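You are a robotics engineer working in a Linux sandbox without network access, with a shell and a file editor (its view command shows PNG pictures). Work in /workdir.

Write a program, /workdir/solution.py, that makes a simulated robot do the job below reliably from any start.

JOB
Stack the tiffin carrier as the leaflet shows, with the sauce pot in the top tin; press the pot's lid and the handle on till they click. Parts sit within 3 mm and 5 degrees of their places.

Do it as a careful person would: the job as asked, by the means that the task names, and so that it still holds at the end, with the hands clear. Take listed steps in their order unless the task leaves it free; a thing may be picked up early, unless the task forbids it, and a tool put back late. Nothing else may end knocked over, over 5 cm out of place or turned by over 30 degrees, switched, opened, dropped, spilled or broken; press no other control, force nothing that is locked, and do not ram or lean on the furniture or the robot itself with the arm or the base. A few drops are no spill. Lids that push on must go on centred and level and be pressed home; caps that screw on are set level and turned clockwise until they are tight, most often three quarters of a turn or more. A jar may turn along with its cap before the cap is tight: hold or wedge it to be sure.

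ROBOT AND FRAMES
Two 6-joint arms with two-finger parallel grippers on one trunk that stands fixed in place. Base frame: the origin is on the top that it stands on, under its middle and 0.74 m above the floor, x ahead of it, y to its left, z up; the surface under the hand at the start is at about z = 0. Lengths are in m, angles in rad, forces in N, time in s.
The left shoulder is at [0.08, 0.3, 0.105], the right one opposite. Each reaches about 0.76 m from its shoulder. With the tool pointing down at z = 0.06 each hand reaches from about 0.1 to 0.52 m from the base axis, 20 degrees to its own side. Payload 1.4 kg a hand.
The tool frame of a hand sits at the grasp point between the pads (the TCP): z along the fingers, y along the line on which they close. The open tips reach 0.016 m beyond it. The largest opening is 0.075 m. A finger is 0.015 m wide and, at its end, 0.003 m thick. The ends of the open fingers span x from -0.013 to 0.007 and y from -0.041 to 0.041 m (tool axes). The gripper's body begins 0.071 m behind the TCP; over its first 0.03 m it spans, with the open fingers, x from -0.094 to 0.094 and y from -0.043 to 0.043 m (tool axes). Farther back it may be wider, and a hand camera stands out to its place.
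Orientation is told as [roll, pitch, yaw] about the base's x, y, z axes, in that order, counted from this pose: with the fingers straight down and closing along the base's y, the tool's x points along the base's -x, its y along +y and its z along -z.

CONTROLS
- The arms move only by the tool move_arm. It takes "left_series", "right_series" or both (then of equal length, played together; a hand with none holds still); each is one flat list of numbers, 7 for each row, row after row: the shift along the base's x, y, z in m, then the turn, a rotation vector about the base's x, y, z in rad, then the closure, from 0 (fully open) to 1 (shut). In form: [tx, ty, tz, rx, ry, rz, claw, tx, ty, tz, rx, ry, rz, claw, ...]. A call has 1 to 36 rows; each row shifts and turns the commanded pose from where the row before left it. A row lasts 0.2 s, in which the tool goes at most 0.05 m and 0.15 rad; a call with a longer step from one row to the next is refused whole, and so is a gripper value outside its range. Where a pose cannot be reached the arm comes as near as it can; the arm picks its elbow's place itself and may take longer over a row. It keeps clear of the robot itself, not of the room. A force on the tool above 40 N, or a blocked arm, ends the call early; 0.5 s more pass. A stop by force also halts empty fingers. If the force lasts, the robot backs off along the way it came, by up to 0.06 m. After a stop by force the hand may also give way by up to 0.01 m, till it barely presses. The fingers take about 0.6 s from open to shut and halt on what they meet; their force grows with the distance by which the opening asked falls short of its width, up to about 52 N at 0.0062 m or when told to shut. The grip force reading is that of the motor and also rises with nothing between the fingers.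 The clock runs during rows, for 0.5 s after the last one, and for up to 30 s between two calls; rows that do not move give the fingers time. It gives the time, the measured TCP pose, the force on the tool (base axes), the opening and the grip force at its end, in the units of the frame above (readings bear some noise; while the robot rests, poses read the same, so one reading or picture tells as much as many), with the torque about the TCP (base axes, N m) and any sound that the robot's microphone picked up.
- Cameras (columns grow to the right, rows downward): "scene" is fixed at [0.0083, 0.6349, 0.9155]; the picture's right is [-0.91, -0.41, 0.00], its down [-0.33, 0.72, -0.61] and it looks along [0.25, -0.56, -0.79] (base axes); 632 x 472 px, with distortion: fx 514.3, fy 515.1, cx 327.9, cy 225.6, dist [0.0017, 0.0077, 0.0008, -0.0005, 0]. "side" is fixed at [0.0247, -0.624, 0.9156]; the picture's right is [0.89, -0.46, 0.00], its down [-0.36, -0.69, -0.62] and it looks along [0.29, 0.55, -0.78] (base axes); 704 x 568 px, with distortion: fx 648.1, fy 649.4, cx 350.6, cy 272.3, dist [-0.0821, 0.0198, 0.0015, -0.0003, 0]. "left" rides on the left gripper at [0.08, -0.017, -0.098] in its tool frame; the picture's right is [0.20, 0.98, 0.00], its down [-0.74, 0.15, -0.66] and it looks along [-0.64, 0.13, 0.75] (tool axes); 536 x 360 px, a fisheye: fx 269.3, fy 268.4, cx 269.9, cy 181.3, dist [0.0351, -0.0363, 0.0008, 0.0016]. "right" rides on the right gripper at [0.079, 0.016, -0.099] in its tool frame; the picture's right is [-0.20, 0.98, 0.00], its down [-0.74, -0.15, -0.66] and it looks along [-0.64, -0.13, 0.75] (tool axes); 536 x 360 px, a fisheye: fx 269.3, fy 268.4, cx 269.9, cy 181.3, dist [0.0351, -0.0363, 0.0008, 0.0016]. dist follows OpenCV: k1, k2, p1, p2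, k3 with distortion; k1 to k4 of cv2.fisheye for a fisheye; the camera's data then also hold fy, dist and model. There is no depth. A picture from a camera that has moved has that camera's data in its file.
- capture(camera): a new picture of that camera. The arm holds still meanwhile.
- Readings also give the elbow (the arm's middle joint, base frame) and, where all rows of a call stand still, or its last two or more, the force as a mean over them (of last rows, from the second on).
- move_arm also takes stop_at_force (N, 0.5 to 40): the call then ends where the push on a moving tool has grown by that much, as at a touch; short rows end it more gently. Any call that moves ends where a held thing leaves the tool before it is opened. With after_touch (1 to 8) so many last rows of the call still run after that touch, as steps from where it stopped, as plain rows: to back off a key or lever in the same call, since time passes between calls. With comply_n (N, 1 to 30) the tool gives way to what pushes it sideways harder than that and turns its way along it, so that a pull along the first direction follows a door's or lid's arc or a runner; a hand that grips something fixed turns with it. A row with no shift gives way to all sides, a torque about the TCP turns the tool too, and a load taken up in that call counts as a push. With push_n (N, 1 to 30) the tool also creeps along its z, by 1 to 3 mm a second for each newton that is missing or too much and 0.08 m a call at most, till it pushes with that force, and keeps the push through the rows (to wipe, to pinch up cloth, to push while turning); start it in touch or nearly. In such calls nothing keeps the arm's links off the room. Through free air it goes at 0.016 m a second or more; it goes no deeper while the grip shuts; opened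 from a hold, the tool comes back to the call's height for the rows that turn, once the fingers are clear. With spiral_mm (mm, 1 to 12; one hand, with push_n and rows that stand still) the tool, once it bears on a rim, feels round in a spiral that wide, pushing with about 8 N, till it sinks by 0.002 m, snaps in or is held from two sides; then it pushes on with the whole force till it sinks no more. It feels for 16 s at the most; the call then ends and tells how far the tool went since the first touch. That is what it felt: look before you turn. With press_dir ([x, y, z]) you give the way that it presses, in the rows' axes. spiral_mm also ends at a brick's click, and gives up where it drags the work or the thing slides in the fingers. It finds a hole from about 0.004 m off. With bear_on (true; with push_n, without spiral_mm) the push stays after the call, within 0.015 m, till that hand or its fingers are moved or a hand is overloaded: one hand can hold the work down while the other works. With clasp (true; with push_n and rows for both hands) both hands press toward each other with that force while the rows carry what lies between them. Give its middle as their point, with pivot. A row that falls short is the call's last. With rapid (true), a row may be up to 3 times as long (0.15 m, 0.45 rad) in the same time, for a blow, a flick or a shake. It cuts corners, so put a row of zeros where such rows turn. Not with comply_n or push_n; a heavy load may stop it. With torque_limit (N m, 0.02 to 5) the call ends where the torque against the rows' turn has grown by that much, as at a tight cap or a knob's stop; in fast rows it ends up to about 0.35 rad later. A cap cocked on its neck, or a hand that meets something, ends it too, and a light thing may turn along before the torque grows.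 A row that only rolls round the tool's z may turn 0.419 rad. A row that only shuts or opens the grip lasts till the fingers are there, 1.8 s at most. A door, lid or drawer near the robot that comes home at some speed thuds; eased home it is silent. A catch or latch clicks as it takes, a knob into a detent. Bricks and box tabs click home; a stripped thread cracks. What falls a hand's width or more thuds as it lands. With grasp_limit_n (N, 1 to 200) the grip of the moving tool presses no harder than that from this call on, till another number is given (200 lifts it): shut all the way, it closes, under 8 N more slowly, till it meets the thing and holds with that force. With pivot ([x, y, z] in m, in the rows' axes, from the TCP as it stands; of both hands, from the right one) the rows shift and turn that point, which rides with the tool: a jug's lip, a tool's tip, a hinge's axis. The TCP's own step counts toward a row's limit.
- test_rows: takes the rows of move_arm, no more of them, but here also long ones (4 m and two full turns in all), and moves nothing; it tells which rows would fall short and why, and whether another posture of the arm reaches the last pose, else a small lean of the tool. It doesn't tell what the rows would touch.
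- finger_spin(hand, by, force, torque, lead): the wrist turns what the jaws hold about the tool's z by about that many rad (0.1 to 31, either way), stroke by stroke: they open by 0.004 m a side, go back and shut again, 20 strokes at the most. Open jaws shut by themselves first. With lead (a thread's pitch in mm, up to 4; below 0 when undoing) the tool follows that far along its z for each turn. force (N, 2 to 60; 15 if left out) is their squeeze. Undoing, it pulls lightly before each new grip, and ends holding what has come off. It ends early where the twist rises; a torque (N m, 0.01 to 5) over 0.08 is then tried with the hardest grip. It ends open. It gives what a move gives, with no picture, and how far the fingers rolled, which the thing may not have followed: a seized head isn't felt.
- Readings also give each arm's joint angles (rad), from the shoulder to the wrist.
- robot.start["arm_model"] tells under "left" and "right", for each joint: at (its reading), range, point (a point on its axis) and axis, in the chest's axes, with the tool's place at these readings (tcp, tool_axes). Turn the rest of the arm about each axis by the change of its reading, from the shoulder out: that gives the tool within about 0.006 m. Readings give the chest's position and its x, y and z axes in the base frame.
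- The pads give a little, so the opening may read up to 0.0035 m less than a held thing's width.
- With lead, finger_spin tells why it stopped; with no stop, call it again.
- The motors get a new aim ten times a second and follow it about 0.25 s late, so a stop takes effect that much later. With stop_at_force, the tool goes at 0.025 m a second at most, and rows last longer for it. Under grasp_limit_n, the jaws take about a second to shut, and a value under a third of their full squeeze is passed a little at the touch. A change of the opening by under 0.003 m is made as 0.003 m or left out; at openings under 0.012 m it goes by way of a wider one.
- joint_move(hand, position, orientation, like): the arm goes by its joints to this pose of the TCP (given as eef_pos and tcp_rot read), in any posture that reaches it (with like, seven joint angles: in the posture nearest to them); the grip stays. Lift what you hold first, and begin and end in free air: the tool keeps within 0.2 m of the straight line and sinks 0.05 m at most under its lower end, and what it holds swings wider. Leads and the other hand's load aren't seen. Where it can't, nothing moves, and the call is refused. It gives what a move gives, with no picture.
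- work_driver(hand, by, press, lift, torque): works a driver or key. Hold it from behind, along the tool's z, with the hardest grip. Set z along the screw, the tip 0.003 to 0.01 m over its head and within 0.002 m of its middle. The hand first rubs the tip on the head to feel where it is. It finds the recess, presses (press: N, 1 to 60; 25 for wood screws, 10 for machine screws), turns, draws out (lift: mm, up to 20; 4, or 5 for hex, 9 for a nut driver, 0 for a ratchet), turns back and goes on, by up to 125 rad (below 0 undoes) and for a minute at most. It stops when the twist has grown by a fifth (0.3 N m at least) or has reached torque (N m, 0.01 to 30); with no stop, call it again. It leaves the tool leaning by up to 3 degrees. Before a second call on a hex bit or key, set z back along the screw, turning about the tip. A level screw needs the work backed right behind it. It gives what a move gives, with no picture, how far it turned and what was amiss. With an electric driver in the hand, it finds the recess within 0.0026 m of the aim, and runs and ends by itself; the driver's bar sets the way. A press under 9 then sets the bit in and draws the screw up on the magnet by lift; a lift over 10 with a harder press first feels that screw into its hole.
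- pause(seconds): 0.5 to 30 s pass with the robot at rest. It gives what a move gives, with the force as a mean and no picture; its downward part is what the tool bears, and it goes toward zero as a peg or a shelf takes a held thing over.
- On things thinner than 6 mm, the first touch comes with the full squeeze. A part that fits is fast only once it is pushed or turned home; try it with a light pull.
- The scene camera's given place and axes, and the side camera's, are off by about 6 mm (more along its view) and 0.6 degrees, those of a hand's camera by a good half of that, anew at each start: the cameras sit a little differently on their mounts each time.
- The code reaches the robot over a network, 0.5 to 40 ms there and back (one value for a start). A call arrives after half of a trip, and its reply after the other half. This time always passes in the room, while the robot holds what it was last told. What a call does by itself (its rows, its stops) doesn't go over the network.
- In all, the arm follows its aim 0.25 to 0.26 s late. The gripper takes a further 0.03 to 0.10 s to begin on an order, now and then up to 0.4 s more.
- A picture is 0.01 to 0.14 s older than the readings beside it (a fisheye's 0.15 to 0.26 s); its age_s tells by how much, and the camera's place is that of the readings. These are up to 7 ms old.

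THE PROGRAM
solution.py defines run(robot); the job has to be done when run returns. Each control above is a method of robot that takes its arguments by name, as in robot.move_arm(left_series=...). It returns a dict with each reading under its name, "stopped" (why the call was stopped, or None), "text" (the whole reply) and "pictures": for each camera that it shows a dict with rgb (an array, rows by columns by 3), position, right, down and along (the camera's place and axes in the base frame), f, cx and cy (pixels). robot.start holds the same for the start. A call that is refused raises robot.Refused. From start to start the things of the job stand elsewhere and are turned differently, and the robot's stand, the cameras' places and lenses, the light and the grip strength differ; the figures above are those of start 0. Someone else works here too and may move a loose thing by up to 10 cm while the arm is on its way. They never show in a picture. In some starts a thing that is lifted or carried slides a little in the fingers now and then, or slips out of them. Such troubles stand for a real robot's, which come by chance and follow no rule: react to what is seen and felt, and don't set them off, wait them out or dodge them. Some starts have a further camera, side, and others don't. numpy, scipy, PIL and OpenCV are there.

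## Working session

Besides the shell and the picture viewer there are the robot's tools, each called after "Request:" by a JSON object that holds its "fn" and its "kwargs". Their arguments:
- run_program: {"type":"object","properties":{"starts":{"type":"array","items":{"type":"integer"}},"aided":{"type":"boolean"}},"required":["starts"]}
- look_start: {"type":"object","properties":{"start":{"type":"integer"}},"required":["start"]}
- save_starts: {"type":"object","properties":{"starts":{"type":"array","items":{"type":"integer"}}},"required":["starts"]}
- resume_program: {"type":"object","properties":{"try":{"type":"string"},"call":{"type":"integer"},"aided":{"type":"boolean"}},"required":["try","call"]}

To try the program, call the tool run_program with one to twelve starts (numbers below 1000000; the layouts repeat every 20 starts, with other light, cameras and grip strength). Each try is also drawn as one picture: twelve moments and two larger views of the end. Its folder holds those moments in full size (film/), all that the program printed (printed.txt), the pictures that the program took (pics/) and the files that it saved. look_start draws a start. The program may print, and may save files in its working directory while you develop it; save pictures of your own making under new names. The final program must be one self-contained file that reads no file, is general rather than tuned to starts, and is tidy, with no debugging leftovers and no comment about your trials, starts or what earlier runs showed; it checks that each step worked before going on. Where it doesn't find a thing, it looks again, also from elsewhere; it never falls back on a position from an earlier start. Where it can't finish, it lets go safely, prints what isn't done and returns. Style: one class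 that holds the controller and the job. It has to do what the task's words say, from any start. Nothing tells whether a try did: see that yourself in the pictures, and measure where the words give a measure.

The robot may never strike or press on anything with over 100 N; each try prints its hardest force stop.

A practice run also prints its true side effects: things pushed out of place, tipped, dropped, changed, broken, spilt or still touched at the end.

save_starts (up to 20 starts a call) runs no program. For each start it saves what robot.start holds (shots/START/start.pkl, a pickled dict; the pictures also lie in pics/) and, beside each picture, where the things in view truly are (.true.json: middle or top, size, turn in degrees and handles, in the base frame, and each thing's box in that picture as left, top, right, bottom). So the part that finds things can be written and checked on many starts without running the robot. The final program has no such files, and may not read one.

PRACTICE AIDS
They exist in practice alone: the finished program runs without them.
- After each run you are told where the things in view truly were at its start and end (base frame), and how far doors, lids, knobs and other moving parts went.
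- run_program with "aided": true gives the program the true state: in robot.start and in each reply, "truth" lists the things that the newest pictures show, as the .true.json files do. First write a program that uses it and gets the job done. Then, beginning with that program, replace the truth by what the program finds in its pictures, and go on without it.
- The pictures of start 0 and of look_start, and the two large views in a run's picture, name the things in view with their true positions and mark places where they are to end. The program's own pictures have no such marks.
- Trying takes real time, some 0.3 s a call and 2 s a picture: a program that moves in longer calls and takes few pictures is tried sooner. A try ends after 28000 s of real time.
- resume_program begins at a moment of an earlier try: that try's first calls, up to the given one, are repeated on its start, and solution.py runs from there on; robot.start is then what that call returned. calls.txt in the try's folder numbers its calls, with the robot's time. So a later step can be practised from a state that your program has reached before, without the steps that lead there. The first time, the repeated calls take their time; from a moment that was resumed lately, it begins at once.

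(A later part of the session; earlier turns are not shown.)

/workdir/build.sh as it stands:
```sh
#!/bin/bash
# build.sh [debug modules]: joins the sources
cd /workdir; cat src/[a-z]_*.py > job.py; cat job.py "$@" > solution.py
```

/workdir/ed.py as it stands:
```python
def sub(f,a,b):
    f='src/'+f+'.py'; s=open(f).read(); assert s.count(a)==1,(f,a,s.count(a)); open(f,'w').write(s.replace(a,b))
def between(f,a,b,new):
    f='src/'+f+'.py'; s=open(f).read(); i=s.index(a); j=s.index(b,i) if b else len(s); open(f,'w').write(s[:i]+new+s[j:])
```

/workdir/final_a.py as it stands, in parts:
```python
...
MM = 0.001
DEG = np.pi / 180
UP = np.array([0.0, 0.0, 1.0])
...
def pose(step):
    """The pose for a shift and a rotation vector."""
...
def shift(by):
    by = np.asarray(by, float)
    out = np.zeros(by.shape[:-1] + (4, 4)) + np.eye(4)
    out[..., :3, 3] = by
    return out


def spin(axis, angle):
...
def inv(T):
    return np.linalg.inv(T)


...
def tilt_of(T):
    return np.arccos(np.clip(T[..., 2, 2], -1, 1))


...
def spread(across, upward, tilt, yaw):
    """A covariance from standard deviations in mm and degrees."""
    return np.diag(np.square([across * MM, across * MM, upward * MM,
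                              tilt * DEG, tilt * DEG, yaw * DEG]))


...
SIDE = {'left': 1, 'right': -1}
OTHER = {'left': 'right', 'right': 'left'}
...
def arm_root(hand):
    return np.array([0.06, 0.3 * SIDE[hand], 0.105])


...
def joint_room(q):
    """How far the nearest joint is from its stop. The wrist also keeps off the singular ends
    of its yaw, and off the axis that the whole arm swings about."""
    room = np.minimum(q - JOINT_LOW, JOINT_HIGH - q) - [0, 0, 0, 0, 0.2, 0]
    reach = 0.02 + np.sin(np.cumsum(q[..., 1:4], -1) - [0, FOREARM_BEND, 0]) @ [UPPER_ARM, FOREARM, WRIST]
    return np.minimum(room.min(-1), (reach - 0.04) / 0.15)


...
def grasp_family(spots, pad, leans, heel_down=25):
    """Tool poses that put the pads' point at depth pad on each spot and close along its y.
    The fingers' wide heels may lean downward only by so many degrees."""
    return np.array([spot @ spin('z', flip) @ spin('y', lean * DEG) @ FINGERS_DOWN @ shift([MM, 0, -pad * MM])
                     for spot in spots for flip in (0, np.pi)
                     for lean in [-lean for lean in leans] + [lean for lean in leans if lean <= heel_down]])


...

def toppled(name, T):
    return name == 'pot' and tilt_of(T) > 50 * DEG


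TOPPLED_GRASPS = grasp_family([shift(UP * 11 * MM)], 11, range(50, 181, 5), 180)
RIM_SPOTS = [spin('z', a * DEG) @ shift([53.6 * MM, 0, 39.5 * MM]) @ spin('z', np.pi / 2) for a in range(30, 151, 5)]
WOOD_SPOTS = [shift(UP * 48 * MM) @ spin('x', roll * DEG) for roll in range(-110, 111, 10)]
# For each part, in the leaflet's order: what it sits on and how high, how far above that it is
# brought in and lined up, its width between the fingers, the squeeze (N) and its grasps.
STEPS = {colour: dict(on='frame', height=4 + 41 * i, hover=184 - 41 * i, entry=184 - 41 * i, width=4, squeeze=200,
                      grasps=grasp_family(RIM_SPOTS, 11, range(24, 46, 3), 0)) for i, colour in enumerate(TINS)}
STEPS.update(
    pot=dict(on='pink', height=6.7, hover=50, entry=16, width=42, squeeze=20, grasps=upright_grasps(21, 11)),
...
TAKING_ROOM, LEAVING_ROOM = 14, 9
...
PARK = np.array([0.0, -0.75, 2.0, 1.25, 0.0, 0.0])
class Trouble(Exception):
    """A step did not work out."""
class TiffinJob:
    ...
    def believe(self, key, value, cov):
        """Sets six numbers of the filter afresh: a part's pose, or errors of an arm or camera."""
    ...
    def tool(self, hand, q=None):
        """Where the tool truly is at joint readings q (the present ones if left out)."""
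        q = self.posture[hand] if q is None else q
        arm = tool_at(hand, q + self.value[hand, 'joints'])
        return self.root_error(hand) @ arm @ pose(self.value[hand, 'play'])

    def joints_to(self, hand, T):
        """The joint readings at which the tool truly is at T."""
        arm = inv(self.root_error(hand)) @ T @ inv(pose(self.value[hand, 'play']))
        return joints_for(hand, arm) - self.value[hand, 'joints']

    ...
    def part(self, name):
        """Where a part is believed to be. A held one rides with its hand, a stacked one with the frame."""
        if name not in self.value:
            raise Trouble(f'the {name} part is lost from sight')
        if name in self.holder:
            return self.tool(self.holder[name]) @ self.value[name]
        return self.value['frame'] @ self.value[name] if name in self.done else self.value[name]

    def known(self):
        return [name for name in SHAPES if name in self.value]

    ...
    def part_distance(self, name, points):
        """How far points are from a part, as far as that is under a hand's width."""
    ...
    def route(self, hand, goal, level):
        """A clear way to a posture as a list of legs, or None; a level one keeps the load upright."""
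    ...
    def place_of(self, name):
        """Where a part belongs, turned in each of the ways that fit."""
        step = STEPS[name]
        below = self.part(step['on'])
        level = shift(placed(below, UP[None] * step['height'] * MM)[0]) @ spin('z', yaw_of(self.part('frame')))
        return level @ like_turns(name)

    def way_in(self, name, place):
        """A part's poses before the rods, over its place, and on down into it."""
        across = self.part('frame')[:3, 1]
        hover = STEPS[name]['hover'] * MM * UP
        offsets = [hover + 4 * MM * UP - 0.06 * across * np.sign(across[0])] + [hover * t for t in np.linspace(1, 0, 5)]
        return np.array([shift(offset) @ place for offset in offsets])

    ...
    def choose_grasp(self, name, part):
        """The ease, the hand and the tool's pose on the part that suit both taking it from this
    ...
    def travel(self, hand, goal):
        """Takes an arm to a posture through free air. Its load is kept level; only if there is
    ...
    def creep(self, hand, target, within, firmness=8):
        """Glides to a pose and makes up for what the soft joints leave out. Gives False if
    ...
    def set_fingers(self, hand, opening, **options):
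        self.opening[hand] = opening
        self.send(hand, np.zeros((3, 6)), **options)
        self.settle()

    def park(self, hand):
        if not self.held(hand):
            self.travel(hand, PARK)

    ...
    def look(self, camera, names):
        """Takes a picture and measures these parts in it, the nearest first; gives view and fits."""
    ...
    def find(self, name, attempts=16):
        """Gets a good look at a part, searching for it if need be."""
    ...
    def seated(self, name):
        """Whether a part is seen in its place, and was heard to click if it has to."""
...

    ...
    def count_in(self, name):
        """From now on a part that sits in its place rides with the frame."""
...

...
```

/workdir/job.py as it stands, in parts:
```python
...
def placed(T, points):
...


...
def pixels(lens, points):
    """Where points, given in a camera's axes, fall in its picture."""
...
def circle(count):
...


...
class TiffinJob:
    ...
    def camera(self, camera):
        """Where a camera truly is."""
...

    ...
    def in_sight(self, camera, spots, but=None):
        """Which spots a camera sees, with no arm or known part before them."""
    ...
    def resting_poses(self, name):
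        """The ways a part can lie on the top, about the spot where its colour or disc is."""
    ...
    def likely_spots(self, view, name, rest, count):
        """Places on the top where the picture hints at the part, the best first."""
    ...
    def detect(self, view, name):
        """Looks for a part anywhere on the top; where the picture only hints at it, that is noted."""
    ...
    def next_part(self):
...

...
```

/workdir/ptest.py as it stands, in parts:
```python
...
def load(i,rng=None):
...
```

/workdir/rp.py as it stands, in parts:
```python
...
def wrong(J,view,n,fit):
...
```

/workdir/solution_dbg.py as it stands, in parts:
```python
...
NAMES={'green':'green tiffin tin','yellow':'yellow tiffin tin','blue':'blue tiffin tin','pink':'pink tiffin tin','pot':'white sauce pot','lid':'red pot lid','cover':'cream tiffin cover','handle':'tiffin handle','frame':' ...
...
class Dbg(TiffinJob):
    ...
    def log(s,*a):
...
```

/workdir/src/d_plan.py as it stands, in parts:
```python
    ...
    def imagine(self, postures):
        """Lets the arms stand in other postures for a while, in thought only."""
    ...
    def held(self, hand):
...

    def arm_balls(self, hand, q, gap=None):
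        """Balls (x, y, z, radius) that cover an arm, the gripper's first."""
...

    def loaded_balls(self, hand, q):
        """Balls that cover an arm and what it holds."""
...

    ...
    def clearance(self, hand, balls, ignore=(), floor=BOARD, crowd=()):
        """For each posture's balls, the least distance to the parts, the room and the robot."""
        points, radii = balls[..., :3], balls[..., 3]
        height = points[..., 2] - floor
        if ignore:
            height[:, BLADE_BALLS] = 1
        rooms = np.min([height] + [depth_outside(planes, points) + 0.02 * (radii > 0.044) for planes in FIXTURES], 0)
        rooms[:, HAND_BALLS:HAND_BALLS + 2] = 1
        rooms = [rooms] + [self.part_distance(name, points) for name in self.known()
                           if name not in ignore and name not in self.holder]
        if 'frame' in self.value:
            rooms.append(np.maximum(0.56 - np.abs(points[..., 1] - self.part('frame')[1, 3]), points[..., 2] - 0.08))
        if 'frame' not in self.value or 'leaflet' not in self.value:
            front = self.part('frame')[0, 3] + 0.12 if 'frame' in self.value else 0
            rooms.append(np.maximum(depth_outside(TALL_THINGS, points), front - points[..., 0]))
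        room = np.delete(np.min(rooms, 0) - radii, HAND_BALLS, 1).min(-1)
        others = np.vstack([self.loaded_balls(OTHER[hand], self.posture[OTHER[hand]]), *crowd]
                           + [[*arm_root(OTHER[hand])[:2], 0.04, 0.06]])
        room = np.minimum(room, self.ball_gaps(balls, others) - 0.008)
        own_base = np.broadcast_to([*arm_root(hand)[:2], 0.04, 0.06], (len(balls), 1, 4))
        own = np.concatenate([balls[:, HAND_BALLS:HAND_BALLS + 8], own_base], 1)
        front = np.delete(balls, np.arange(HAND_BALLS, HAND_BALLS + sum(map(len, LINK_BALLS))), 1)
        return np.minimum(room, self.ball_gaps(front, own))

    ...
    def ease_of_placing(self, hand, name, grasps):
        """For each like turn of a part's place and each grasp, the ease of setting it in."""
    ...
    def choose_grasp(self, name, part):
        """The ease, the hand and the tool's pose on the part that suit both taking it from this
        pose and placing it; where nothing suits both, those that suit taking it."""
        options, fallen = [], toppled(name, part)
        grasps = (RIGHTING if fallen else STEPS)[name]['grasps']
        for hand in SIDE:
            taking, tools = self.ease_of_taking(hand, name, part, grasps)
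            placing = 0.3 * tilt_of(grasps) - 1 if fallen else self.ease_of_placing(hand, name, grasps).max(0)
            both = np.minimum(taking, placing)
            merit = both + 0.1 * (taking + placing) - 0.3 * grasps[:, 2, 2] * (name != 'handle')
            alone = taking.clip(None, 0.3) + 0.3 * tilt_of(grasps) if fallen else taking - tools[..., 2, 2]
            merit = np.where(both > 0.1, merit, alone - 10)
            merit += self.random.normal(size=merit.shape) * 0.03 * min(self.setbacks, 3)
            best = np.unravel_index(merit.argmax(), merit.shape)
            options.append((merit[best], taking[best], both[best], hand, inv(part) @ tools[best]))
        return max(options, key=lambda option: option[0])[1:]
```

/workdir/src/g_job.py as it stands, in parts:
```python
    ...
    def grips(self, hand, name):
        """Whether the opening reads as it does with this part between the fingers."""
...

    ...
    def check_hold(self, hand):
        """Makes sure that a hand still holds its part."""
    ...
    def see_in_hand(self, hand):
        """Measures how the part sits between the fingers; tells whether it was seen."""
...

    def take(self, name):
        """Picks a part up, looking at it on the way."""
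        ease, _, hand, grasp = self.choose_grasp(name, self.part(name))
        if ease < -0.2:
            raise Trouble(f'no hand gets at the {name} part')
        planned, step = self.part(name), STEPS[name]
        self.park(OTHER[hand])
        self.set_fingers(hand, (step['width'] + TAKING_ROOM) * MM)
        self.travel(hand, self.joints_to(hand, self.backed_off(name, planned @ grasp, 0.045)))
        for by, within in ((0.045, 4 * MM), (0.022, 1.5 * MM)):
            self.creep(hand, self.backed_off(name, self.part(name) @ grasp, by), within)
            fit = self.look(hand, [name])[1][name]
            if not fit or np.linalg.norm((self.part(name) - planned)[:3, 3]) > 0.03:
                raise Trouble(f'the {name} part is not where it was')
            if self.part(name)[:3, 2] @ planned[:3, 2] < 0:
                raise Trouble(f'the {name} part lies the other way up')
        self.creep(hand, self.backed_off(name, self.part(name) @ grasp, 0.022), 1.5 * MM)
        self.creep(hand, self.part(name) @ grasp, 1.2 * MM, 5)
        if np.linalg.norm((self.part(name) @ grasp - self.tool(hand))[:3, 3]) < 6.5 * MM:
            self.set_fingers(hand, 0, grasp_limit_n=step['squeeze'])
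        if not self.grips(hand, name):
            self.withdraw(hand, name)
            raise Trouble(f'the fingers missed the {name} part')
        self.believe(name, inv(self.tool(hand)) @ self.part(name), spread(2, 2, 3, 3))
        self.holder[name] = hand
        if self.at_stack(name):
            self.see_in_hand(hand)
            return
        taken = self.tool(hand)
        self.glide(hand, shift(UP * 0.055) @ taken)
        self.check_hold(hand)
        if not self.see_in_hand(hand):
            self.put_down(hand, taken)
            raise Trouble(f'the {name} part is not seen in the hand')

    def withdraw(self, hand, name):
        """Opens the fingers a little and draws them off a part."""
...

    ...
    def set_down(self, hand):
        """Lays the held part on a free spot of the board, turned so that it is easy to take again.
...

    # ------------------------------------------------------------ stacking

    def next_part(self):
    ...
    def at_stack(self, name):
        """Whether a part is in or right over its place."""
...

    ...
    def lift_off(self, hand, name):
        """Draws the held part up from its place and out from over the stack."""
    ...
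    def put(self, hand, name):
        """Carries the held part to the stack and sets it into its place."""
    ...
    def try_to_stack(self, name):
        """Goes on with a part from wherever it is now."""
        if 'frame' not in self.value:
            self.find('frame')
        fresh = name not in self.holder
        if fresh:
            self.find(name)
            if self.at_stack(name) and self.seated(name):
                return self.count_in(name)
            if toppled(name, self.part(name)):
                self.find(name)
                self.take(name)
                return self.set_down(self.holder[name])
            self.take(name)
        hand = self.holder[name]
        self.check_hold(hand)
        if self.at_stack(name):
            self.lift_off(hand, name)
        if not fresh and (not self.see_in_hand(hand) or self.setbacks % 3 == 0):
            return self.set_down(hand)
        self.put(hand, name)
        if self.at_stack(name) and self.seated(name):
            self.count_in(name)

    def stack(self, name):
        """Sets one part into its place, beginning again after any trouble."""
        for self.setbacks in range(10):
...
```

View /workdir/v/a.png

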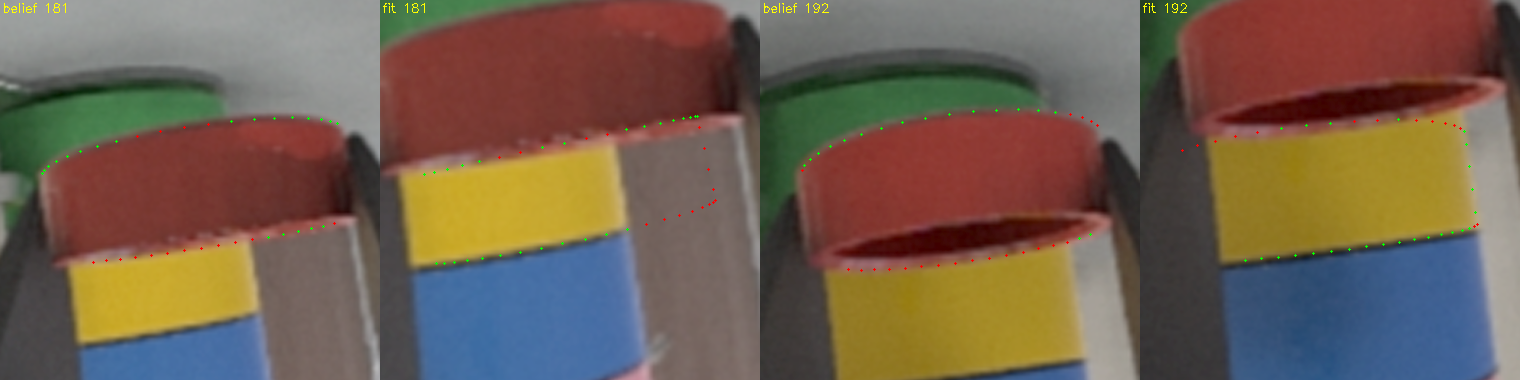

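```bash
cd /workdir && cp -r src src_032 && cat > edit3.py <<'E'
from ed import *
between('a_geo','def toppled(','RIM_SPOTS =','''def toppled(name, T):
    return name in RIGHTING and tilt_of(T) > 50 * DEG


# For the parts that can be set upright again: their grasps when toppled, and the tilts in
# degrees at which they may be let go.
RIGHTING = dict(
    pot=dict(grasps=grasp_family([shift(UP * 11 * MM)], 11, range(50, 181, 5), 180), tilts=[*range(0, 121, 5), 180]),
    lid=dict(grasps=np.vstack([grasp_family([shift(UP * 11 * MM)], 12, range(45, 91, 5), 180),
                               grasp_family([shift(UP * 5 * MM)], 12, range(95, 181, 5), 180)]),
             tilts=[*range(0, 41, 5), *range(180, 139, -10)]))
''')
sub('d_plan',"""            alone = taking.clip(None, 0.3) + 0.3 * tilt_of(grasps) if fallen else taking - tools[..., 2, 2]
""","""            on_side = fallen and tilt_of(part) < 140 * DEG
            alone = taking.clip(None, 0.3) + 0.3 * tilt_of(grasps) if on_side else taking - tools[..., 2, 2]
""")
sub('d_plan',"""        others = np.vstack([self.loaded_balls(OTHER[hand], self.posture[OTHER[hand]]), *crowd]
                           + [[*arm_root(OTHER[hand])[:2], 0.04, 0.06]])
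""","""        other = OTHER[hand]
        cover = self.arm_balls if self.held(other) in ignore else self.loaded_balls
        others = np.vstack([cover(other, self.posture[other]), *crowd, [*arm_root(other)[:2], 0.04, 0.06]])
""")
s=open('src/d_plan.py').read()
s+='''
    def meetings(self, giver):
        """Postures in which a hand can offer its part to the other one, each with a grasp that
        crosses its own and suits the placing; the best first."""
        name, taker, draw, count = self.held(giver), OTHER[giver], self.random, 60000
        own, grasps = inv(self.value[name]), STEPS[name]['grasps']
        placing = self.ease_of_placing(taker, name, grasps).max(0)
        turns = np.arctan2(own[1, 1], own[0, 1]) + draw.choice([0, np.pi], count) + draw.uniform(-15, 15, count) * DEG
        grasps = spin('z', turns) @ draw.choice(grasps[placing >= placing.max() - 0.35], count)
        poses = pose(np.hstack([draw.uniform([0.15, -0.25, 0.1], [0.42, 0.25, 0.35], (count, 3)),
                                Rotation.from_quat(draw.normal(size=(count, 4))).as_rotvec()]))
        drawn_back = shift(-UP * np.array([[0.07], [0.03], [0]]))[:, None]
        ways = {giver: self.joints_to(giver, poses @ own @ drawn_back),
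                taker: self.joints_to(taker, poses @ grasps @ drawn_back)}
        room = np.minimum(*[joint_room(q).min(0) for q in ways.values()])
        merit, found = room.clip(None, 0.35) - poses[:, 2, 3], []

        def clear(hand, i):
            with self.imagine({OTHER[hand]: ways[OTHER[hand]][-1, i]}):
                balls = self.arm_balls(hand, ways[hand][:, i], (STEPS[name]['width'] + TAKING_ROOM) * MM)
                return self.clearance(hand, balls, ignore=(name,), floor=0.05).min() > 6 * MM

        for i in sorted(np.flatnonzero(room > 0.15), key=lambda i: -merit[i])[:400]:
            if len(found) < 5 and all(clear(hand, i) for hand in SIDE):
                found.append((ways[giver][-1, i], grasps[i]))
        return found
'''
open('src/d_plan.py','w').write(s)
sub('g_job',"""    # ------------------------------------------------------------ stacking
""",'''    def offer(self, giver):
        """Holds a part out to the other hand and brings that one near; gives the grasp for it."""
        name, taker = self.held(giver), OTHER[giver]
        self.set_fingers(taker, (STEPS[name]['width'] + TAKING_ROOM) * MM)
        for posture, grasp in self.meetings(giver):
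            with contextlib.suppress(Trouble):
                self.park(taker)
                self.travel(giver, posture)
                self.travel(taker, self.joints_to(taker, self.part(name) @ grasp @ shift(-UP * 0.07)))
                return grasp
            if name not in self.holder:
                break
        raise Trouble(f'the {name} part cannot be passed from hand to hand')

    def hand_over(self, giver):
        """Passes a part that is held by its underside to the other hand, which takes it by its top."""
        name, taker, grasp = self.held(giver), OTHER[giver], self.offer(giver)
        fits = []
        for by in (0.07, 0.045, 0.025):
            self.creep(taker, self.part(name) @ grasp @ shift(-UP * by), 2 * MM)
            fits.append(self.look(taker, [name])[1][name])
        self.check_hold(giver)
        if any(fits[1:]):
            for by in (0.025, 0):
                self.creep(taker, self.part(name) @ grasp @ shift(-UP * by), 1.2 * MM, 5)
            self.shut_on(taker, name, grasp)
        if self.holder[name] == taker:
            self.draw_back(giver, name)
            return self.park(giver)
        self.draw_back(taker, name)
        raise Trouble(f'the {taker} hand did not get the {name} part')

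    def draw_back(self, hand, name):
        """Opens the fingers and draws them straight back from a part that the other hand holds."""
        self.set_fingers(hand, (STEPS[name]['width'] + TAKING_ROOM) * MM)
        self.creep(hand, self.tool(hand) @ shift(-UP * 0.06), 5 * MM)

    # ------------------------------------------------------------ stacking
''')
between('g_job',"        if np.linalg.norm((self.part(name) @ grasp - self.tool(hand))","        if self.at_stack(name):\n            self.see_in_hand","""        if not self.shut_on(hand, name, grasp):
            self.withdraw(hand, name)
            raise Trouble(f'the fingers missed the {name} part')
""")
sub('g_job',"""    def take(self, name):
""",'''    def shut_on(self, hand, name, grasp):
        """Shuts the fingers if they have got to their grasp; tells whether they now hold the part."""
        if np.linalg.norm((self.part(name) @ grasp - self.tool(hand))[:3, 3]) < 6.5 * MM:
            self.set_fingers(hand, 0, grasp_limit_n=STEPS[name]['squeeze'])
        if not self.grips(hand, name):
            return False
        self.believe(name, inv(self.tool(hand)) @ self.part(name), spread(2, 2, 3, 3))
        self.holder[name] = hand
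        return True

    def take(self, name):
''')
between('g_job',"            if toppled(name, self.part(name)):\n                self.find(name)","        self.put(hand, name)","""            if toppled(name, self.part(name)):
                self.find(name)
            self.take(name)
        hand = self.holder[name]
        self.check_hold(hand)
        if self.at_stack(name):
            self.lift_off(hand, name)
        if not fresh and (not self.see_in_hand(hand) or self.setbacks % 3 == 0):
            return self.set_down(hand)
        if name in RIGHTING and self.value[name][2, 2] > 0.5:
            self.hand_over(hand)
            hand = OTHER[hand]
            self.check_hold(hand)
            self.see_in_hand(hand)
        if name in RIGHTING and self.value[name][2, 2] > -0.45:
            return self.set_down(hand)
""")
E
python3 edit3.py && ./build.sh && cp final_a.py solution.py && sed -n '/def try_to_stack/,/def stack(/p' src/g_job.py; cat ptest.py
```

```text
    def try_to_stack(self, name):
        """Goes on with a part from wherever it is now."""
        if 'frame' not in self.value:
            self.find('frame')
        fresh = name not in self.holder
        if fresh:
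            self.find(name)
            if self.at_stack(name) and self.seated(name):
                return self.count_in(name)
            if toppled(name, self.part(name)):
                self.find(name)
            self.take(name)
        hand = self.holder[name]
        self.check_hold(hand)
        if self.at_stack(name):
            self.lift_off(hand, name)
        if not fresh and (not self.see_in_hand(hand) or self.setbacks % 3 == 0):
            return self.set_down(hand)
        if name in RIGHTING and self.value[name][2, 2] > 0.5:
            self.hand_over(hand)
            hand = OTHER[hand]
            self.check_hold(hand)
            self.see_in_hand(hand)
        if name in RIGHTING and self.value[name][2, 2] > -0.45:
            return self.set_down(hand)
        self.put(hand, name)
        if self.at_stack(name) and self.seated(name):
            self.count_in(name)

    def stack(self, name):
import sys,pickle,types,json,time,glob
from job import *
from otest import NAMES,MID
def load(i,rng=None):
    st=pickle.load(open('shots/%d/start.pkl'%i,'rb')); J=TiffinJob(types.SimpleNamespace(Refused=KeyError,start=st))
    tr={}
    for f in glob.glob('shots/%d/pics/*.true.json'%i):
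        d=json.load(open(f)); d=d['things'] if isinstance(d,dict) else d
        for t in d: tr[t['name']]=t
    for n,full in NAMES.items():
        t=tr[full]; c=np.array(t['centre'],float); yaw=t['yaw']*DEG
        if n=='leaflet': T=shift(c)@spin('z',yaw+np.pi/2)@shift(-np.array([96.5,0,128])*MM)
        elif n=='handle' and t['tilt']>50:
            T=shift(c)@spin('z',yaw)@spin('x',(95 if rng is None or rng.random()<.5 else -95)*DEG)@shift([0,0,-.0285])
        else: T=shift(c)@spin('z',yaw)@shift([0,0,-MID.get(n,22.5)*MM])
        J.believe(n,T,spread(1,1,1,1))
    J.posture={h:PARK.copy() for h in SIDE}
    return J
def desc(J,n,g):
    T=J.part(n)@g; lean=np.arccos(-g[2,2])/DEG
    return 'lean%2.0f'%lean
if __name__=='__main__':
    rng=np.random.default_rng(int(sys.argv[1]))
    for i in range(20):
        J=load(i,rng); out=[]; t0=time.time()
        for n in STEPS:
            e0,e,h,g=J.choose_grasp(n,J.part(n)); out.append('%s%5.2f %s'%(h[0].upper(),e,desc(J,n,g)[4:])+(' (%.2f)'%e0 if e<=0 else ''))
            J.value[n]=J.place_of(n)[0]
        print('%2d'%i,'|'.join(out),'%.0fs'%(time.time()-t0))
```

```bash
cd /workdir && cat > edit4.py <<'E'
from ed import *
between('g_job',"        fresh = name not in self.holder\n","        self.put(hand, name)","""        fresh, fallen = name not in self.holder, False
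        if fresh:
            self.find(name)
            if self.at_stack(name) and self.seated(name):
                return self.count_in(name)
            if toppled(name, self.part(name)):
                self.find(name)
            fallen = toppled(name, self.part(name))
            self.take(name)
        hand = self.holder[name]
        self.check_hold(hand)
        if self.at_stack(name):
            self.lift_off(hand, name)
        if not fresh and (not self.see_in_hand(hand) or self.setbacks % 3 == 0):
            return self.set_down(hand)
        if name in RIGHTING and self.value[name][2, 2] > 0.5:
            self.hand_over(hand)
            hand = OTHER[hand]
        elif fallen:
            return self.set_down(hand)
""")
between('g_job',"        if self.holder[name] == taker:","    def draw_back(","""        if self.holder[name] != taker:
            self.draw_back(taker, name)
            raise Trouble(f'the {taker} hand did not get the {name} part')
        self.draw_back(giver, name)
        self.check_hold(taker)
        self.park(giver)
        self.see_in_hand(taker)

""")
E
python3 edit4.py && ./build.sh && cp final_a.py solution.py && cat > rt2.py <<'E'
from ptest import *
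rng=np.random.default_rng(int(sys.argv[2])); name=sys.argv[1]
H={'lid':16,'pot':27}[name]
for i in range(int(sys.argv[2]),20,2):
    J=load(i,rng); J.setbacks=1
    for n in STEPS:
        if n==name: break
        J.value[n]=J.place_of(n)[0]
    fr=J.part('frame')[:3,3]
    while 1:
        p=fr+rng.uniform([-.15,-.3,0],[.03,.3,0])
        if min(J.part_distance(o,p[None]+.01*UP)[0] for o in J.known() if o!=name)>.02: break
    J.value[name]=shift(p+UP*H*MM)@spin('x',np.pi); out=[np.round(p-fr,2)[:2]]
    t0=time.time()
    e,b,h,g=J.choose_grasp(name,J.part(name)); tool=J.part(name)@g
    out.append('%s take %.2f lean %.0f'%(h,e,180-tilt_of(g)/DEG))
    J.posture[h]=J.joints_to(h,shift(UP*.055)@tool); J.value[name]=inv(g); J.holder[name]=h
    o=OTHER[h]; J.reading=dict(J.reading); J.reading[h+'_finger_gap']=STEPS[name]['width']*MM; J.reading[o+'_finger_gap']=(STEPS[name]['width']+14)*MM
    m=J.meetings(h); out.append('%d meetings'%len(m))
    for q,g2 in m[:1]:
        r1=J.route(h,q,True) or J.route(h,q,False); J.posture[h]=q; T=J.part(name)
        q2=J.joints_to(o,T@g2@shift(-UP*.07)); r2=J.route(o,q2,False)
        out+= [T[:3,3].round(2),'tilt %.0f lean %.0f'%(tilt_of(T)/DEG,180-tilt_of(g2)/DEG),'room %.2f %.2f'%(joint_room(q),joint_room(q2)),r1 and len(r1),r2 and len(r2)]
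        J.posture[o]=J.joints_to(o,T@g2); J.posture[h]=J.joints_to(h,J.tool(h)@shift(-UP*.06)); J.holder[name]=o; J.value[name]=inv(g2)
        r3=J.route(h,PARK,False); J.posture[h]=PARK.copy()
        ease=J.ease_of_placing(o,name,g2[None])[:,0]; gate=J.way_in(name,J.place_of(name)[ease.argmax()])[0]@g2
        r4=J.route(o,J.joints_to(o,gate),True); r5=r4 or J.route(o,J.joints_to(o,gate),False)
        out+=[r3 and len(r3),'place %.2f'%ease.max(),r4 and len(r4),r5 and len(r5)]
    print(i,*out,'%.0fs'%(time.time()-t0),flush=True)
E
(python3 rt2.py lid 0 > f0.txt 2>&1 & python3 rt2.py pot 1 > f1.txt 2>&1; wait); cat f0.txt f1.txt
```

```text
0 [-0.15  0.19] left take 0.96 lean 180 5 meetings [0.28 0.01 0.34] tilt 76 lean 50 room 0.66 0.67 1 1 1 place 0.20 1 1 3s
2 [-0.04  0.14] left take 0.93 lean 175 5 meetings [ 0.28 -0.03  0.2 ] tilt 86 lean 45 room 0.53 0.54 2 1 1 place 0.38 2 2 3s
4 [ 0.   -0.28] right take 0.97 lean 175 5 meetings [0.33 0.01 0.32] tilt 85 lean 50 room 0.58 0.58 1 1 1 place 0.21 1 1 2s
6 [-0.07 -0.28] right take 0.97 lean 175 5 meetings [0.33 0.01 0.32] tilt 85 lean 50 room 0.58 0.58 1 1 1 place 0.21 1 1 2s
8 [-0.03  0.07] left take 0.42 lean 135 0 meetings 3s
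10 [0.03 0.29] left take 0.91 lean 175 5 meetings [ 0.28 -0.03  0.28] tilt 97 lean 50 room 0.74 0.37 2 1 1 place 0.20 1 1 2s
12 [-0.03  0.11] left take 0.39 lean 160 5 meetings [ 0.28 -0.03  0.2 ] tilt 86 lean 50 room 0.61 0.47 3 1 2 place 0.18 2 2 8s
14 [-0.06  0.23] left take 0.97 lean 180 5 meetings [0.29 0.01 0.17] tilt 95 lean 35 room 0.38 0.25 1 1 1 place 0.47 3 3 3s
16 [-0.05 -0.11] right take 0.99 lean 145 3 meetings [0.29 0.14 0.19] tilt 101 lean 50 room 0.60 0.24 3 1 2 place 0.20 2 2 5s
18 [-0.09 -0.07] right take 0.92 lean 160 5 meetings [0.22 0.06 0.2 ] tilt 78 lean 45 room 0.55 0.47 2 1 1 place 0.37 2 2 3s
1 [-0.09 -0.05] right take 0.91 lean 160 5 meetings [ 0.18 -0.04  0.23] tilt 90 lean 45 room 0.50 0.52 1 1 1 place 0.12 2 2 3s
3 [-0.05 -0.28] right take 0.96 lean 175 5 meetings [ 0.25 -0.04  0.3 ] tilt 82 lean 40 room 0.46 0.55 1 1 1 place 0.22 1 1 2s
5 [-0.05 -0.1 ] right take 0.97 lean 135 2 meetings [ 0.29 -0.03  0.29] tilt 80 lean 30 room 0.30 0.21 2 1 1 place 0.28 1 1 3s
7 [-0.1  -0.03] right take 0.95 lean 145 1 meetings [ 0.34 -0.14  0.26] tilt 88 lean 40 room 0.22 0.20 2 2 1 place 0.22 3 3 6s
9 [-0.1  -0.01] right take 0.91 lean 155 5 meetings [0.3  0.09 0.22] tilt 75 lean 45 room 0.60 0.53 2 1 1 place 0.11 2 2 4s
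11 [-0.1 -0.2] right take 0.97 lean 175 5 meetings [ 0.25 -0.04  0.3 ] tilt 82 lean 40 room 0.46 0.55 1 1 1 place 0.21 1 1 3s
13 [-0.06 -0.23] right take 0.96 lean 175 5 meetings [ 0.25 -0.04  0.3 ] tilt 82 lean 40 room 0.46 0.55 1 1 1 place 0.22 1 1 2s
15 [-0.14  0.02] right take 0.95 lean 175 5 meetings [ 0.32 -0.01  0.32] tilt 83 lean 45 room 0.66 0.44 2 1 1 place 0.11 1 1 3s
17 [-0.03  0.21] left take 0.97 lean 180 5 meetings [ 0.36 -0.03  0.27] tilt 74 lean 45 room 0.44 0.37 2 1 2 place 0.12 2 2 3s
19 [-0.03  0.17] left take 0.96 lean 180 5 meetings [ 0.36 -0.03  0.27] tilt 74 lean 50 room 0.44 0.46 3 1 2 place 0.02 2 2 4s
```

```bash
cd /workdir && cat > edit5.py <<'E'
from ed import *
between('d_plan',"        name, taker, draw, count = self.held(giver)","        drawn_back =","""        name, taker, draw, count = self.held(giver), OTHER[giver], self.random.uniform, 80000
        own, grasps = inv(self.value[name]), STEPS[name]['grasps']
        placing = self.ease_of_placing(taker, name, grasps).max(0)
        picks = self.random.choice(np.flatnonzero(placing > placing.max() - 0.4), count)
        turns = np.arctan2(own[1, 1], own[0, 1]) + np.pi * draw(0, 1, count).round() + draw(-15, 15, count) * DEG
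        grasps = spin('z', turns) @ grasps[picks]
        poses = (shift(draw([0.15, -0.2, 0.1], [0.42, 0.2, 0.35], (count, 3))) @ spin('z', draw(-1, 1, count))
                 @ spin('x', SIDE[giver] * draw(45, 135, count) * DEG) @ spin('z', draw(0, 2 * np.pi, count)))
""")
sub('d_plan',"room.clip(None, 0.35) - poses[:, 2, 3], []","room.clip(None, 0.35) + 0.3 * placing[picks] - 0.6 * poses[:, 2, 3], []")
sub('d_plan',"[:400]:\n            if len(found)","[:1000]:\n            if len(found)")
E
python3 edit5.py && ./build.sh && cp final_a.py solution.py; (python3 rt2.py lid 0 > f0.txt 2>&1 & python3 rt2.py pot 1 > f1.txt 2>&1; wait); cat f0.txt f1.txt
```

```text
0 [-0.15  0.19] left take 0.96 lean 180 5 meetings [ 0.28 -0.03  0.23] tilt 82 lean 40 room 0.47 0.32 2 1 2 place 0.49 2 2 4s
2 [-0.04  0.14] left take 0.93 lean 175 5 meetings [ 0.31 -0.08  0.24] tilt 84 lean 40 room 0.54 0.39 3 1 2 place 0.48 2 2 4s
4 [ 0.   -0.28] right take 0.97 lean 175 5 meetings [0.3  0.07 0.18] tilt 91 lean 35 room 0.43 0.33 2 1 1 place 0.47 3 3 2s
6 [-0.07 -0.28] right take 0.97 lean 175 5 meetings [0.3  0.07 0.18] tilt 91 lean 35 room 0.43 0.33 1 1 1 place 0.47 2 2 3s
8 [-0.03  0.07] left take 0.42 lean 135 5 meetings [0.27 0.1  0.12] tilt 85 lean 35 room 0.46 0.17 2 3 1 place 0.48 2 2 7s
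10 [0.03 0.29] left take 0.91 lean 175 5 meetings [ 0.26 -0.1   0.11] tilt 103 lean 50 room 0.54 0.36 4 1 2 place 0.19 2 2 6s
12 [-0.03  0.11] left take 0.39 lean 160 5 meetings [ 0.25 -0.05  0.21] tilt 71 lean 40 room 0.54 0.34 4 1 2 place 0.48 2 2 10s
14 [-0.06  0.23] left take 0.97 lean 180 5 meetings [ 0.28 -0.03  0.23] tilt 82 lean 40 room 0.47 0.32 1 1 1 place 0.48 2 2 1s
16 [-0.05 -0.11] right take 0.99 lean 145 5 meetings [ 0.38 -0.03  0.28] tilt 100 lean 40 room 0.60 0.26 2 1 1 place 0.49 1 1 2s
18 [-0.09 -0.07] right take 0.92 lean 160 5 meetings [0.24 0.02 0.2 ] tilt 75 lean 40 room 0.47 0.39 1 1 1 place 0.49 2 2 2s
1 [-0.09 -0.05] right take 0.91 lean 160 5 meetings [0.24 0.01 0.2 ] tilt 83 lean 35 room 0.50 0.34 1 1 1 place 0.31 3 3 4s
3 [-0.05 -0.28] right take 0.96 lean 175 5 meetings [ 0.32 -0.04  0.26] tilt 84 lean 30 room 0.51 0.36 1 1 1 place 0.40 1 1 3s
5 [-0.05 -0.1 ] right take 0.97 lean 135 5 meetings [ 0.31 -0.09  0.13] tilt 74 lean 30 room 0.21 0.24 1 2 1 place 0.29 2 2 4s
7 [-0.1  -0.03] right take 0.95 lean 145 5 meetings [0.24 0.01 0.34] tilt 81 lean 25 room 0.42 0.35 1 1 1 place 0.38 1 1 3s
9 [-0.1  -0.01] right take 0.91 lean 155 5 meetings [0.3  0.01 0.16] tilt 78 lean 30 room 0.53 0.35 2 1 1 place 0.29 2 2 4s
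11 [-0.1 -0.2] right take 0.97 lean 175 5 meetings [0.24 0.04 0.25] tilt 85 lean 30 room 0.52 0.27 1 1 1 place 0.39 1 1 2s
13 [-0.06 -0.23] right take 0.96 lean 175 5 meetings [0.25 0.   0.31] tilt 82 lean 35 room 0.55 0.36 1 1 1 place 0.30 1 1 2s
15 [-0.14  0.02] right take 0.95 lean 175 5 meetings [0.28 0.04 0.29] tilt 81 lean 40 room 0.58 0.36 2 1 1 place 0.21 1 1 3s
17 [-0.03  0.21] left take 0.97 lean 180 5 meetings [ 0.24 -0.04  0.29] tilt 80 lean 45 room 0.56 0.42 1 1 1 place 0.12 1 1 3s
19 [-0.03  0.17] left take 0.96 lean 180 5 meetings [0.32 0.06 0.26] tilt 87 lean 45 room 0.51 0.37 5 1 1 place 0.10 1 1 3s
```

```bash
cd /workdir && cat > t9.py <<'E'
from rp import *
out=[]
for run in sorted(glob.glob('runs/0[23]*')):
    if not os.path.exists(run+'/log.txt') or int(run[5:8])<26: continue
    for f in sorted(glob.glob(run+'/s[0-9]*.pkl')):
        s=pickle.load(open(f,'rb')); t=s['truth'].get(NAMES['pot'])
        if t and t['tilt']>50 and s['cam'] in SIDE and 'pot' not in s['state']['holder'] and t['at']==s['call']:
            out.append((run,int(f[-7:-4]),t['tilt'],t['centre']))
pickle.dump(out,open('toppled.pkl','wb'))
import collections
for k,v in collections.Counter((o[0],round(o[2],-1),tuple(np.round(o[3],2))) for o in out).items(): print(k,v)
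E
python3 t9.py
```

```text
('runs/032_start503', 100, (np.float64(0.32), np.float64(0.45), np.float64(0.03))) 8
('runs/032_start503', 90, (np.float64(0.29), np.float64(0.33), np.float64(0.03))) 14
('runs/032_start508', 90, (np.float64(0.37), np.float64(0.37), np.float64(0.03))) 38
('runs/032_start508', 90, (np.float64(0.38), np.float64(0.36), np.float64(0.03))) 1
('runs/032_start508', 180, (np.float64(0.38), np.float64(0.4), np.float64(0.02))) 4
('runs/032_start508', 100, (np.float64(0.24), np.float64(0.24), np.float64(0.03))) 4
('runs/032_start514', 100, (np.float64(0.38), np.float64(0.28), np.float64(0.03))) 4
('runs/032_start514', 100, (np.float64(0.13), np.float64(-0.34), np.float64(0.02))) 33
('runs/032_start516', 90, (np.float64(0.31), np.float64(-0.18), np.float64(0.03))) 27
```

```bash
cd /workdir && cat > t10.py <<'E'
from rp import *
cases=pickle.load(open('toppled.pkl','rb')); part=int(sys.argv[1]); res=[]
for i,(run,k,tilt,c) in enumerate(cases):
    if i%2!=part: continue
    J,v=load(run,k); J.setbacks=1; J.value.pop('pot',None)
    if 'frame' not in J.value or J.next_part()!='pot': continue
    eye=J.camera(v['camera'])[:3,3]; d=np.linalg.norm(eye-c)
    if d>.42 or not J.in_sight(v['camera'],np.array([c])+circle(6)*.02).all(): continue
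    t0=time.time(); f=J.detect(v,'pot')
    if f:
        e,y,t=wrong(J,v,'pot',f); T=J.camera(v['camera'])@f['pose']
        r='ok ' if e<.012 and t<12 else 'BAD'
        print(r,run[5:],k,'d%.2f true %d got %.0f e%.0f sup %.2f az %.0f'%(d,tilt,tilt_of(T)/DEG,e/MM,f['support'],np.arctan2(T[1,2],T[0,2])/DEG),'%.0fs'%(time.time()-t0),flush=True)
    else: print('-- ',run[5:],k,'d%.2f true %d'%(d,tilt),'%.0fs'%(time.time()-t0),flush=True)
E
(timeout 560 python3 t10.py 0 > f0.txt 2>&1 & timeout 560 python3 t10.py 1 > f1.txt 2>&1; wait); cat f0.txt f1.txt | sort -k2,2 -k3,3n
```

```text
--  032_start503 112 d0.20 true 100 9s
--  032_start503 113 d0.18 true 100 9s
--  032_start503 116 d0.19 true 100 8s
ok  032_start503 118 d0.21 true 100 got 99 e5 sup 0.79 az 157 4s
ok  032_start503 119 d0.21 true 100 got 102 e2 sup 0.93 az 155 3s
--  032_start503 121 d0.14 true 100 10s
--  032_start503 127 d0.21 true 86 8s
ok  032_start503 128 d0.20 true 86 got 85 e2 sup 0.79 az 163 4s
--  032_start503 131 d0.22 true 86 9s
--  032_start503 132 d0.22 true 86 10s
--  032_start503 133 d0.22 true 86 9s
--  032_start503 136 d0.22 true 86 2s
--  032_start503 138 d0.21 true 86 5s
--  032_start503 142 d0.19 true 86 9s
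ok  032_start503 144 d0.20 true 86 got 92 e3 sup 0.89 az 158 4s
--  032_start503 145 d0.15 true 86 7s
--  032_start503 146 d0.15 true 86 5s
--  032_start508 101 d0.25 true 86 6s
--  032_start508 102 d0.18 true 86 8s
--  032_start508 103 d0.22 true 86 9s
--  032_start508 104 d0.23 true 86 7s
--  032_start508 105 d0.23 true 86 11s
--  032_start508 108 d0.22 true 86 10s
--  032_start508 109 d0.24 true 86 7s
--  032_start508 110 d0.24 true 86 7s
--  032_start508 113 d0.22 true 86 10s
--  032_start508 114 d0.23 true 86 7s
--  032_start508 115 d0.23 true 86 10s
--  032_start508 116 d0.23 true 86 7s
--  032_start508 118 d0.23 true 86 7s
--  032_start508 119 d0.21 true 86 7s
--  032_start508 120 d0.24 true 86 7s
--  032_start508 122 d0.21 true 86 9s
--  032_start508 123 d0.22 true 86 10s
--  032_start508 124 d0.21 true 86 0s
--  032_start508 127 d0.22 true 86 5s
--  032_start508 129 d0.19 true 86 8s
--  032_start508 130 d0.22 true 86 10s
--  032_start508 133 d0.24 true 86 5s
--  032_start508 135 d0.21 true 86 8s
--  032_start508 139 d0.24 true 86 10s
--  032_start508 140 d0.29 true 86 6s
ok  032_start508 144 d0.22 true 180 got 176 e8 sup 0.89 az 4 6s
ok  032_start508 145 d0.27 true 180 got 176 e7 sup 0.91 az -14 9s
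ok  032_start508 146 d0.16 true 180 got 176 e8 sup 0.82 az 126 9s
--  032_start508 147 d0.15 true 180 11s
ok  032_start508 149 d0.22 true 100 got 97 e7 sup 0.88 az -86 5s
--  032_start508 150 d0.24 true 100 6s
ok  032_start514 93 d0.19 true 100 got 100 e10 sup 0.80 az -131 4s
ok  032_start514 94 d0.23 true 100 got 109 e6 sup 0.83 az -126 3s
--  032_start514 95 d0.14 true 100 10s
--  032_start514 96 d0.14 true 100 7s
--  032_start514 113 d0.24 true 100 10s
--  032_start514 127 d0.25 true 100 9s
ok  032_start514 128 d0.19 true 100 got 106 e6 sup 0.81 az 91 3s
--  032_start514 129 d0.21 true 100 8s
--  032_start514 130 d0.22 true 100 9s
--  032_start514 131 d0.21 true 100 9s
--  032_start514 132 d0.23 true 100 7s
ok  032_start514 133 d0.22 true 100 got 103 e5 sup 0.87 az 88 6s
--  032_start514 134 d0.24 true 100 9s
--  032_start514 135 d0.23 true 100 7s
--  032_start514 136 d0.24 true 100 8s
ok  032_start514 137 d0.21 true 100 got 103 e6 sup 0.88 az 88 3s
--  032_start514 138 d0.21 true 100 9s
ok  032_start514 139 d0.23 true 100 got 101 e11 sup 0.83 az 87 8s
--  032_start514 140 d0.23 true 100 7s
ok  032_start514 141 d0.23 true 100 got 99 e6 sup 0.83 az 87 6s
--  032_start514 142 d0.22 true 100 9s
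ok  032_start514 143 d0.22 true 100 got 99 e11 sup 0.88 az 86 8s
--  032_start514 144 d0.21 true 100 10s
--  032_start516 126 d0.20 true 86 9s
--  032_start516 139 d0.19 true 86 9s
ok  032_start516 146 d0.22 true 86 got 91 e6 sup 0.85 az -90 4s
--  032_start516 147 d0.20 true 86 8s
--  032_start516 149 d0.15 true 86 6s
BAD 032_start503 120 d0.15 true 100 got 84 e17 sup 0.78 az -23 7s
BAD 032_start508 100 d0.20 true 86 got 161 e8 sup 0.78 az 55 8s
BAD 032_start508 106 d0.24 true 86 got 158 e6 sup 0.78 az 16 8s
BAD 032_start508 111 d0.23 true 86 got 154 e8 sup 0.80 az 35 7s
BAD 032_start516 148 d0.16 true 86 got 97 e15 sup 0.82 az 82 3s
```

```bash
cd /workdir && cat > t11.py <<'E'
from rp import *
cases={(r[9:],k):c for r,k,t,c in pickle.load(open('toppled.pkl','rb'))}
ims=[]
for r,k in [('start503',112),('start503',121),('start503',131),('start503',145),('start508',100),('start508',102),('start508',105),('start508',119),('start514',95),('start514',130),('start516',126),('start516',148)]:
    J,v=load('runs/032_'+r,k); c=np.array(cases[r,k]); uv=pixels(v,placed(inv(J.camera(v['camera'])),c[None]))[0]
    d=np.linalg.norm(J.camera(v['camera'])[:3,3]-c); rr=270*.05/d; S=330; kk=S/2/rr
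    im=cv2.warpAffine(v['rgb'],np.array([[kk,0,S/2-kk*uv[0]],[0,kk,S/2-kk*uv[1]]]),(S,S),flags=cv2.INTER_CUBIC)
    J.setbacks=1; J.value.pop('pot',None)
    for j,(rest,span) in enumerate(J.resting_poses('pot')):
        for s in J.likely_spots(v,'pot',rest,3):
            u=(pixels(v,placed(inv(J.camera(v['camera'])),(s+.018*UP)[None]))[0]-uv)*kk+S/2
            cv2.circle(im,tuple(int(a) for a in u),3+2*j,[(0,255,0),(0,0,255),(255,0,255)][j],1)
    cv2.putText(im,'%s %d'%(r,k),(2,12),0,.42,(255,255,0),1); ims.append(im)
cv2.imwrite('v/a.png',np.vstack([np.hstack(ims[i:i+4]) for i in (0,4,8)])[...,::-1])
E
python3 t11.py
```

```text
(no output)
```

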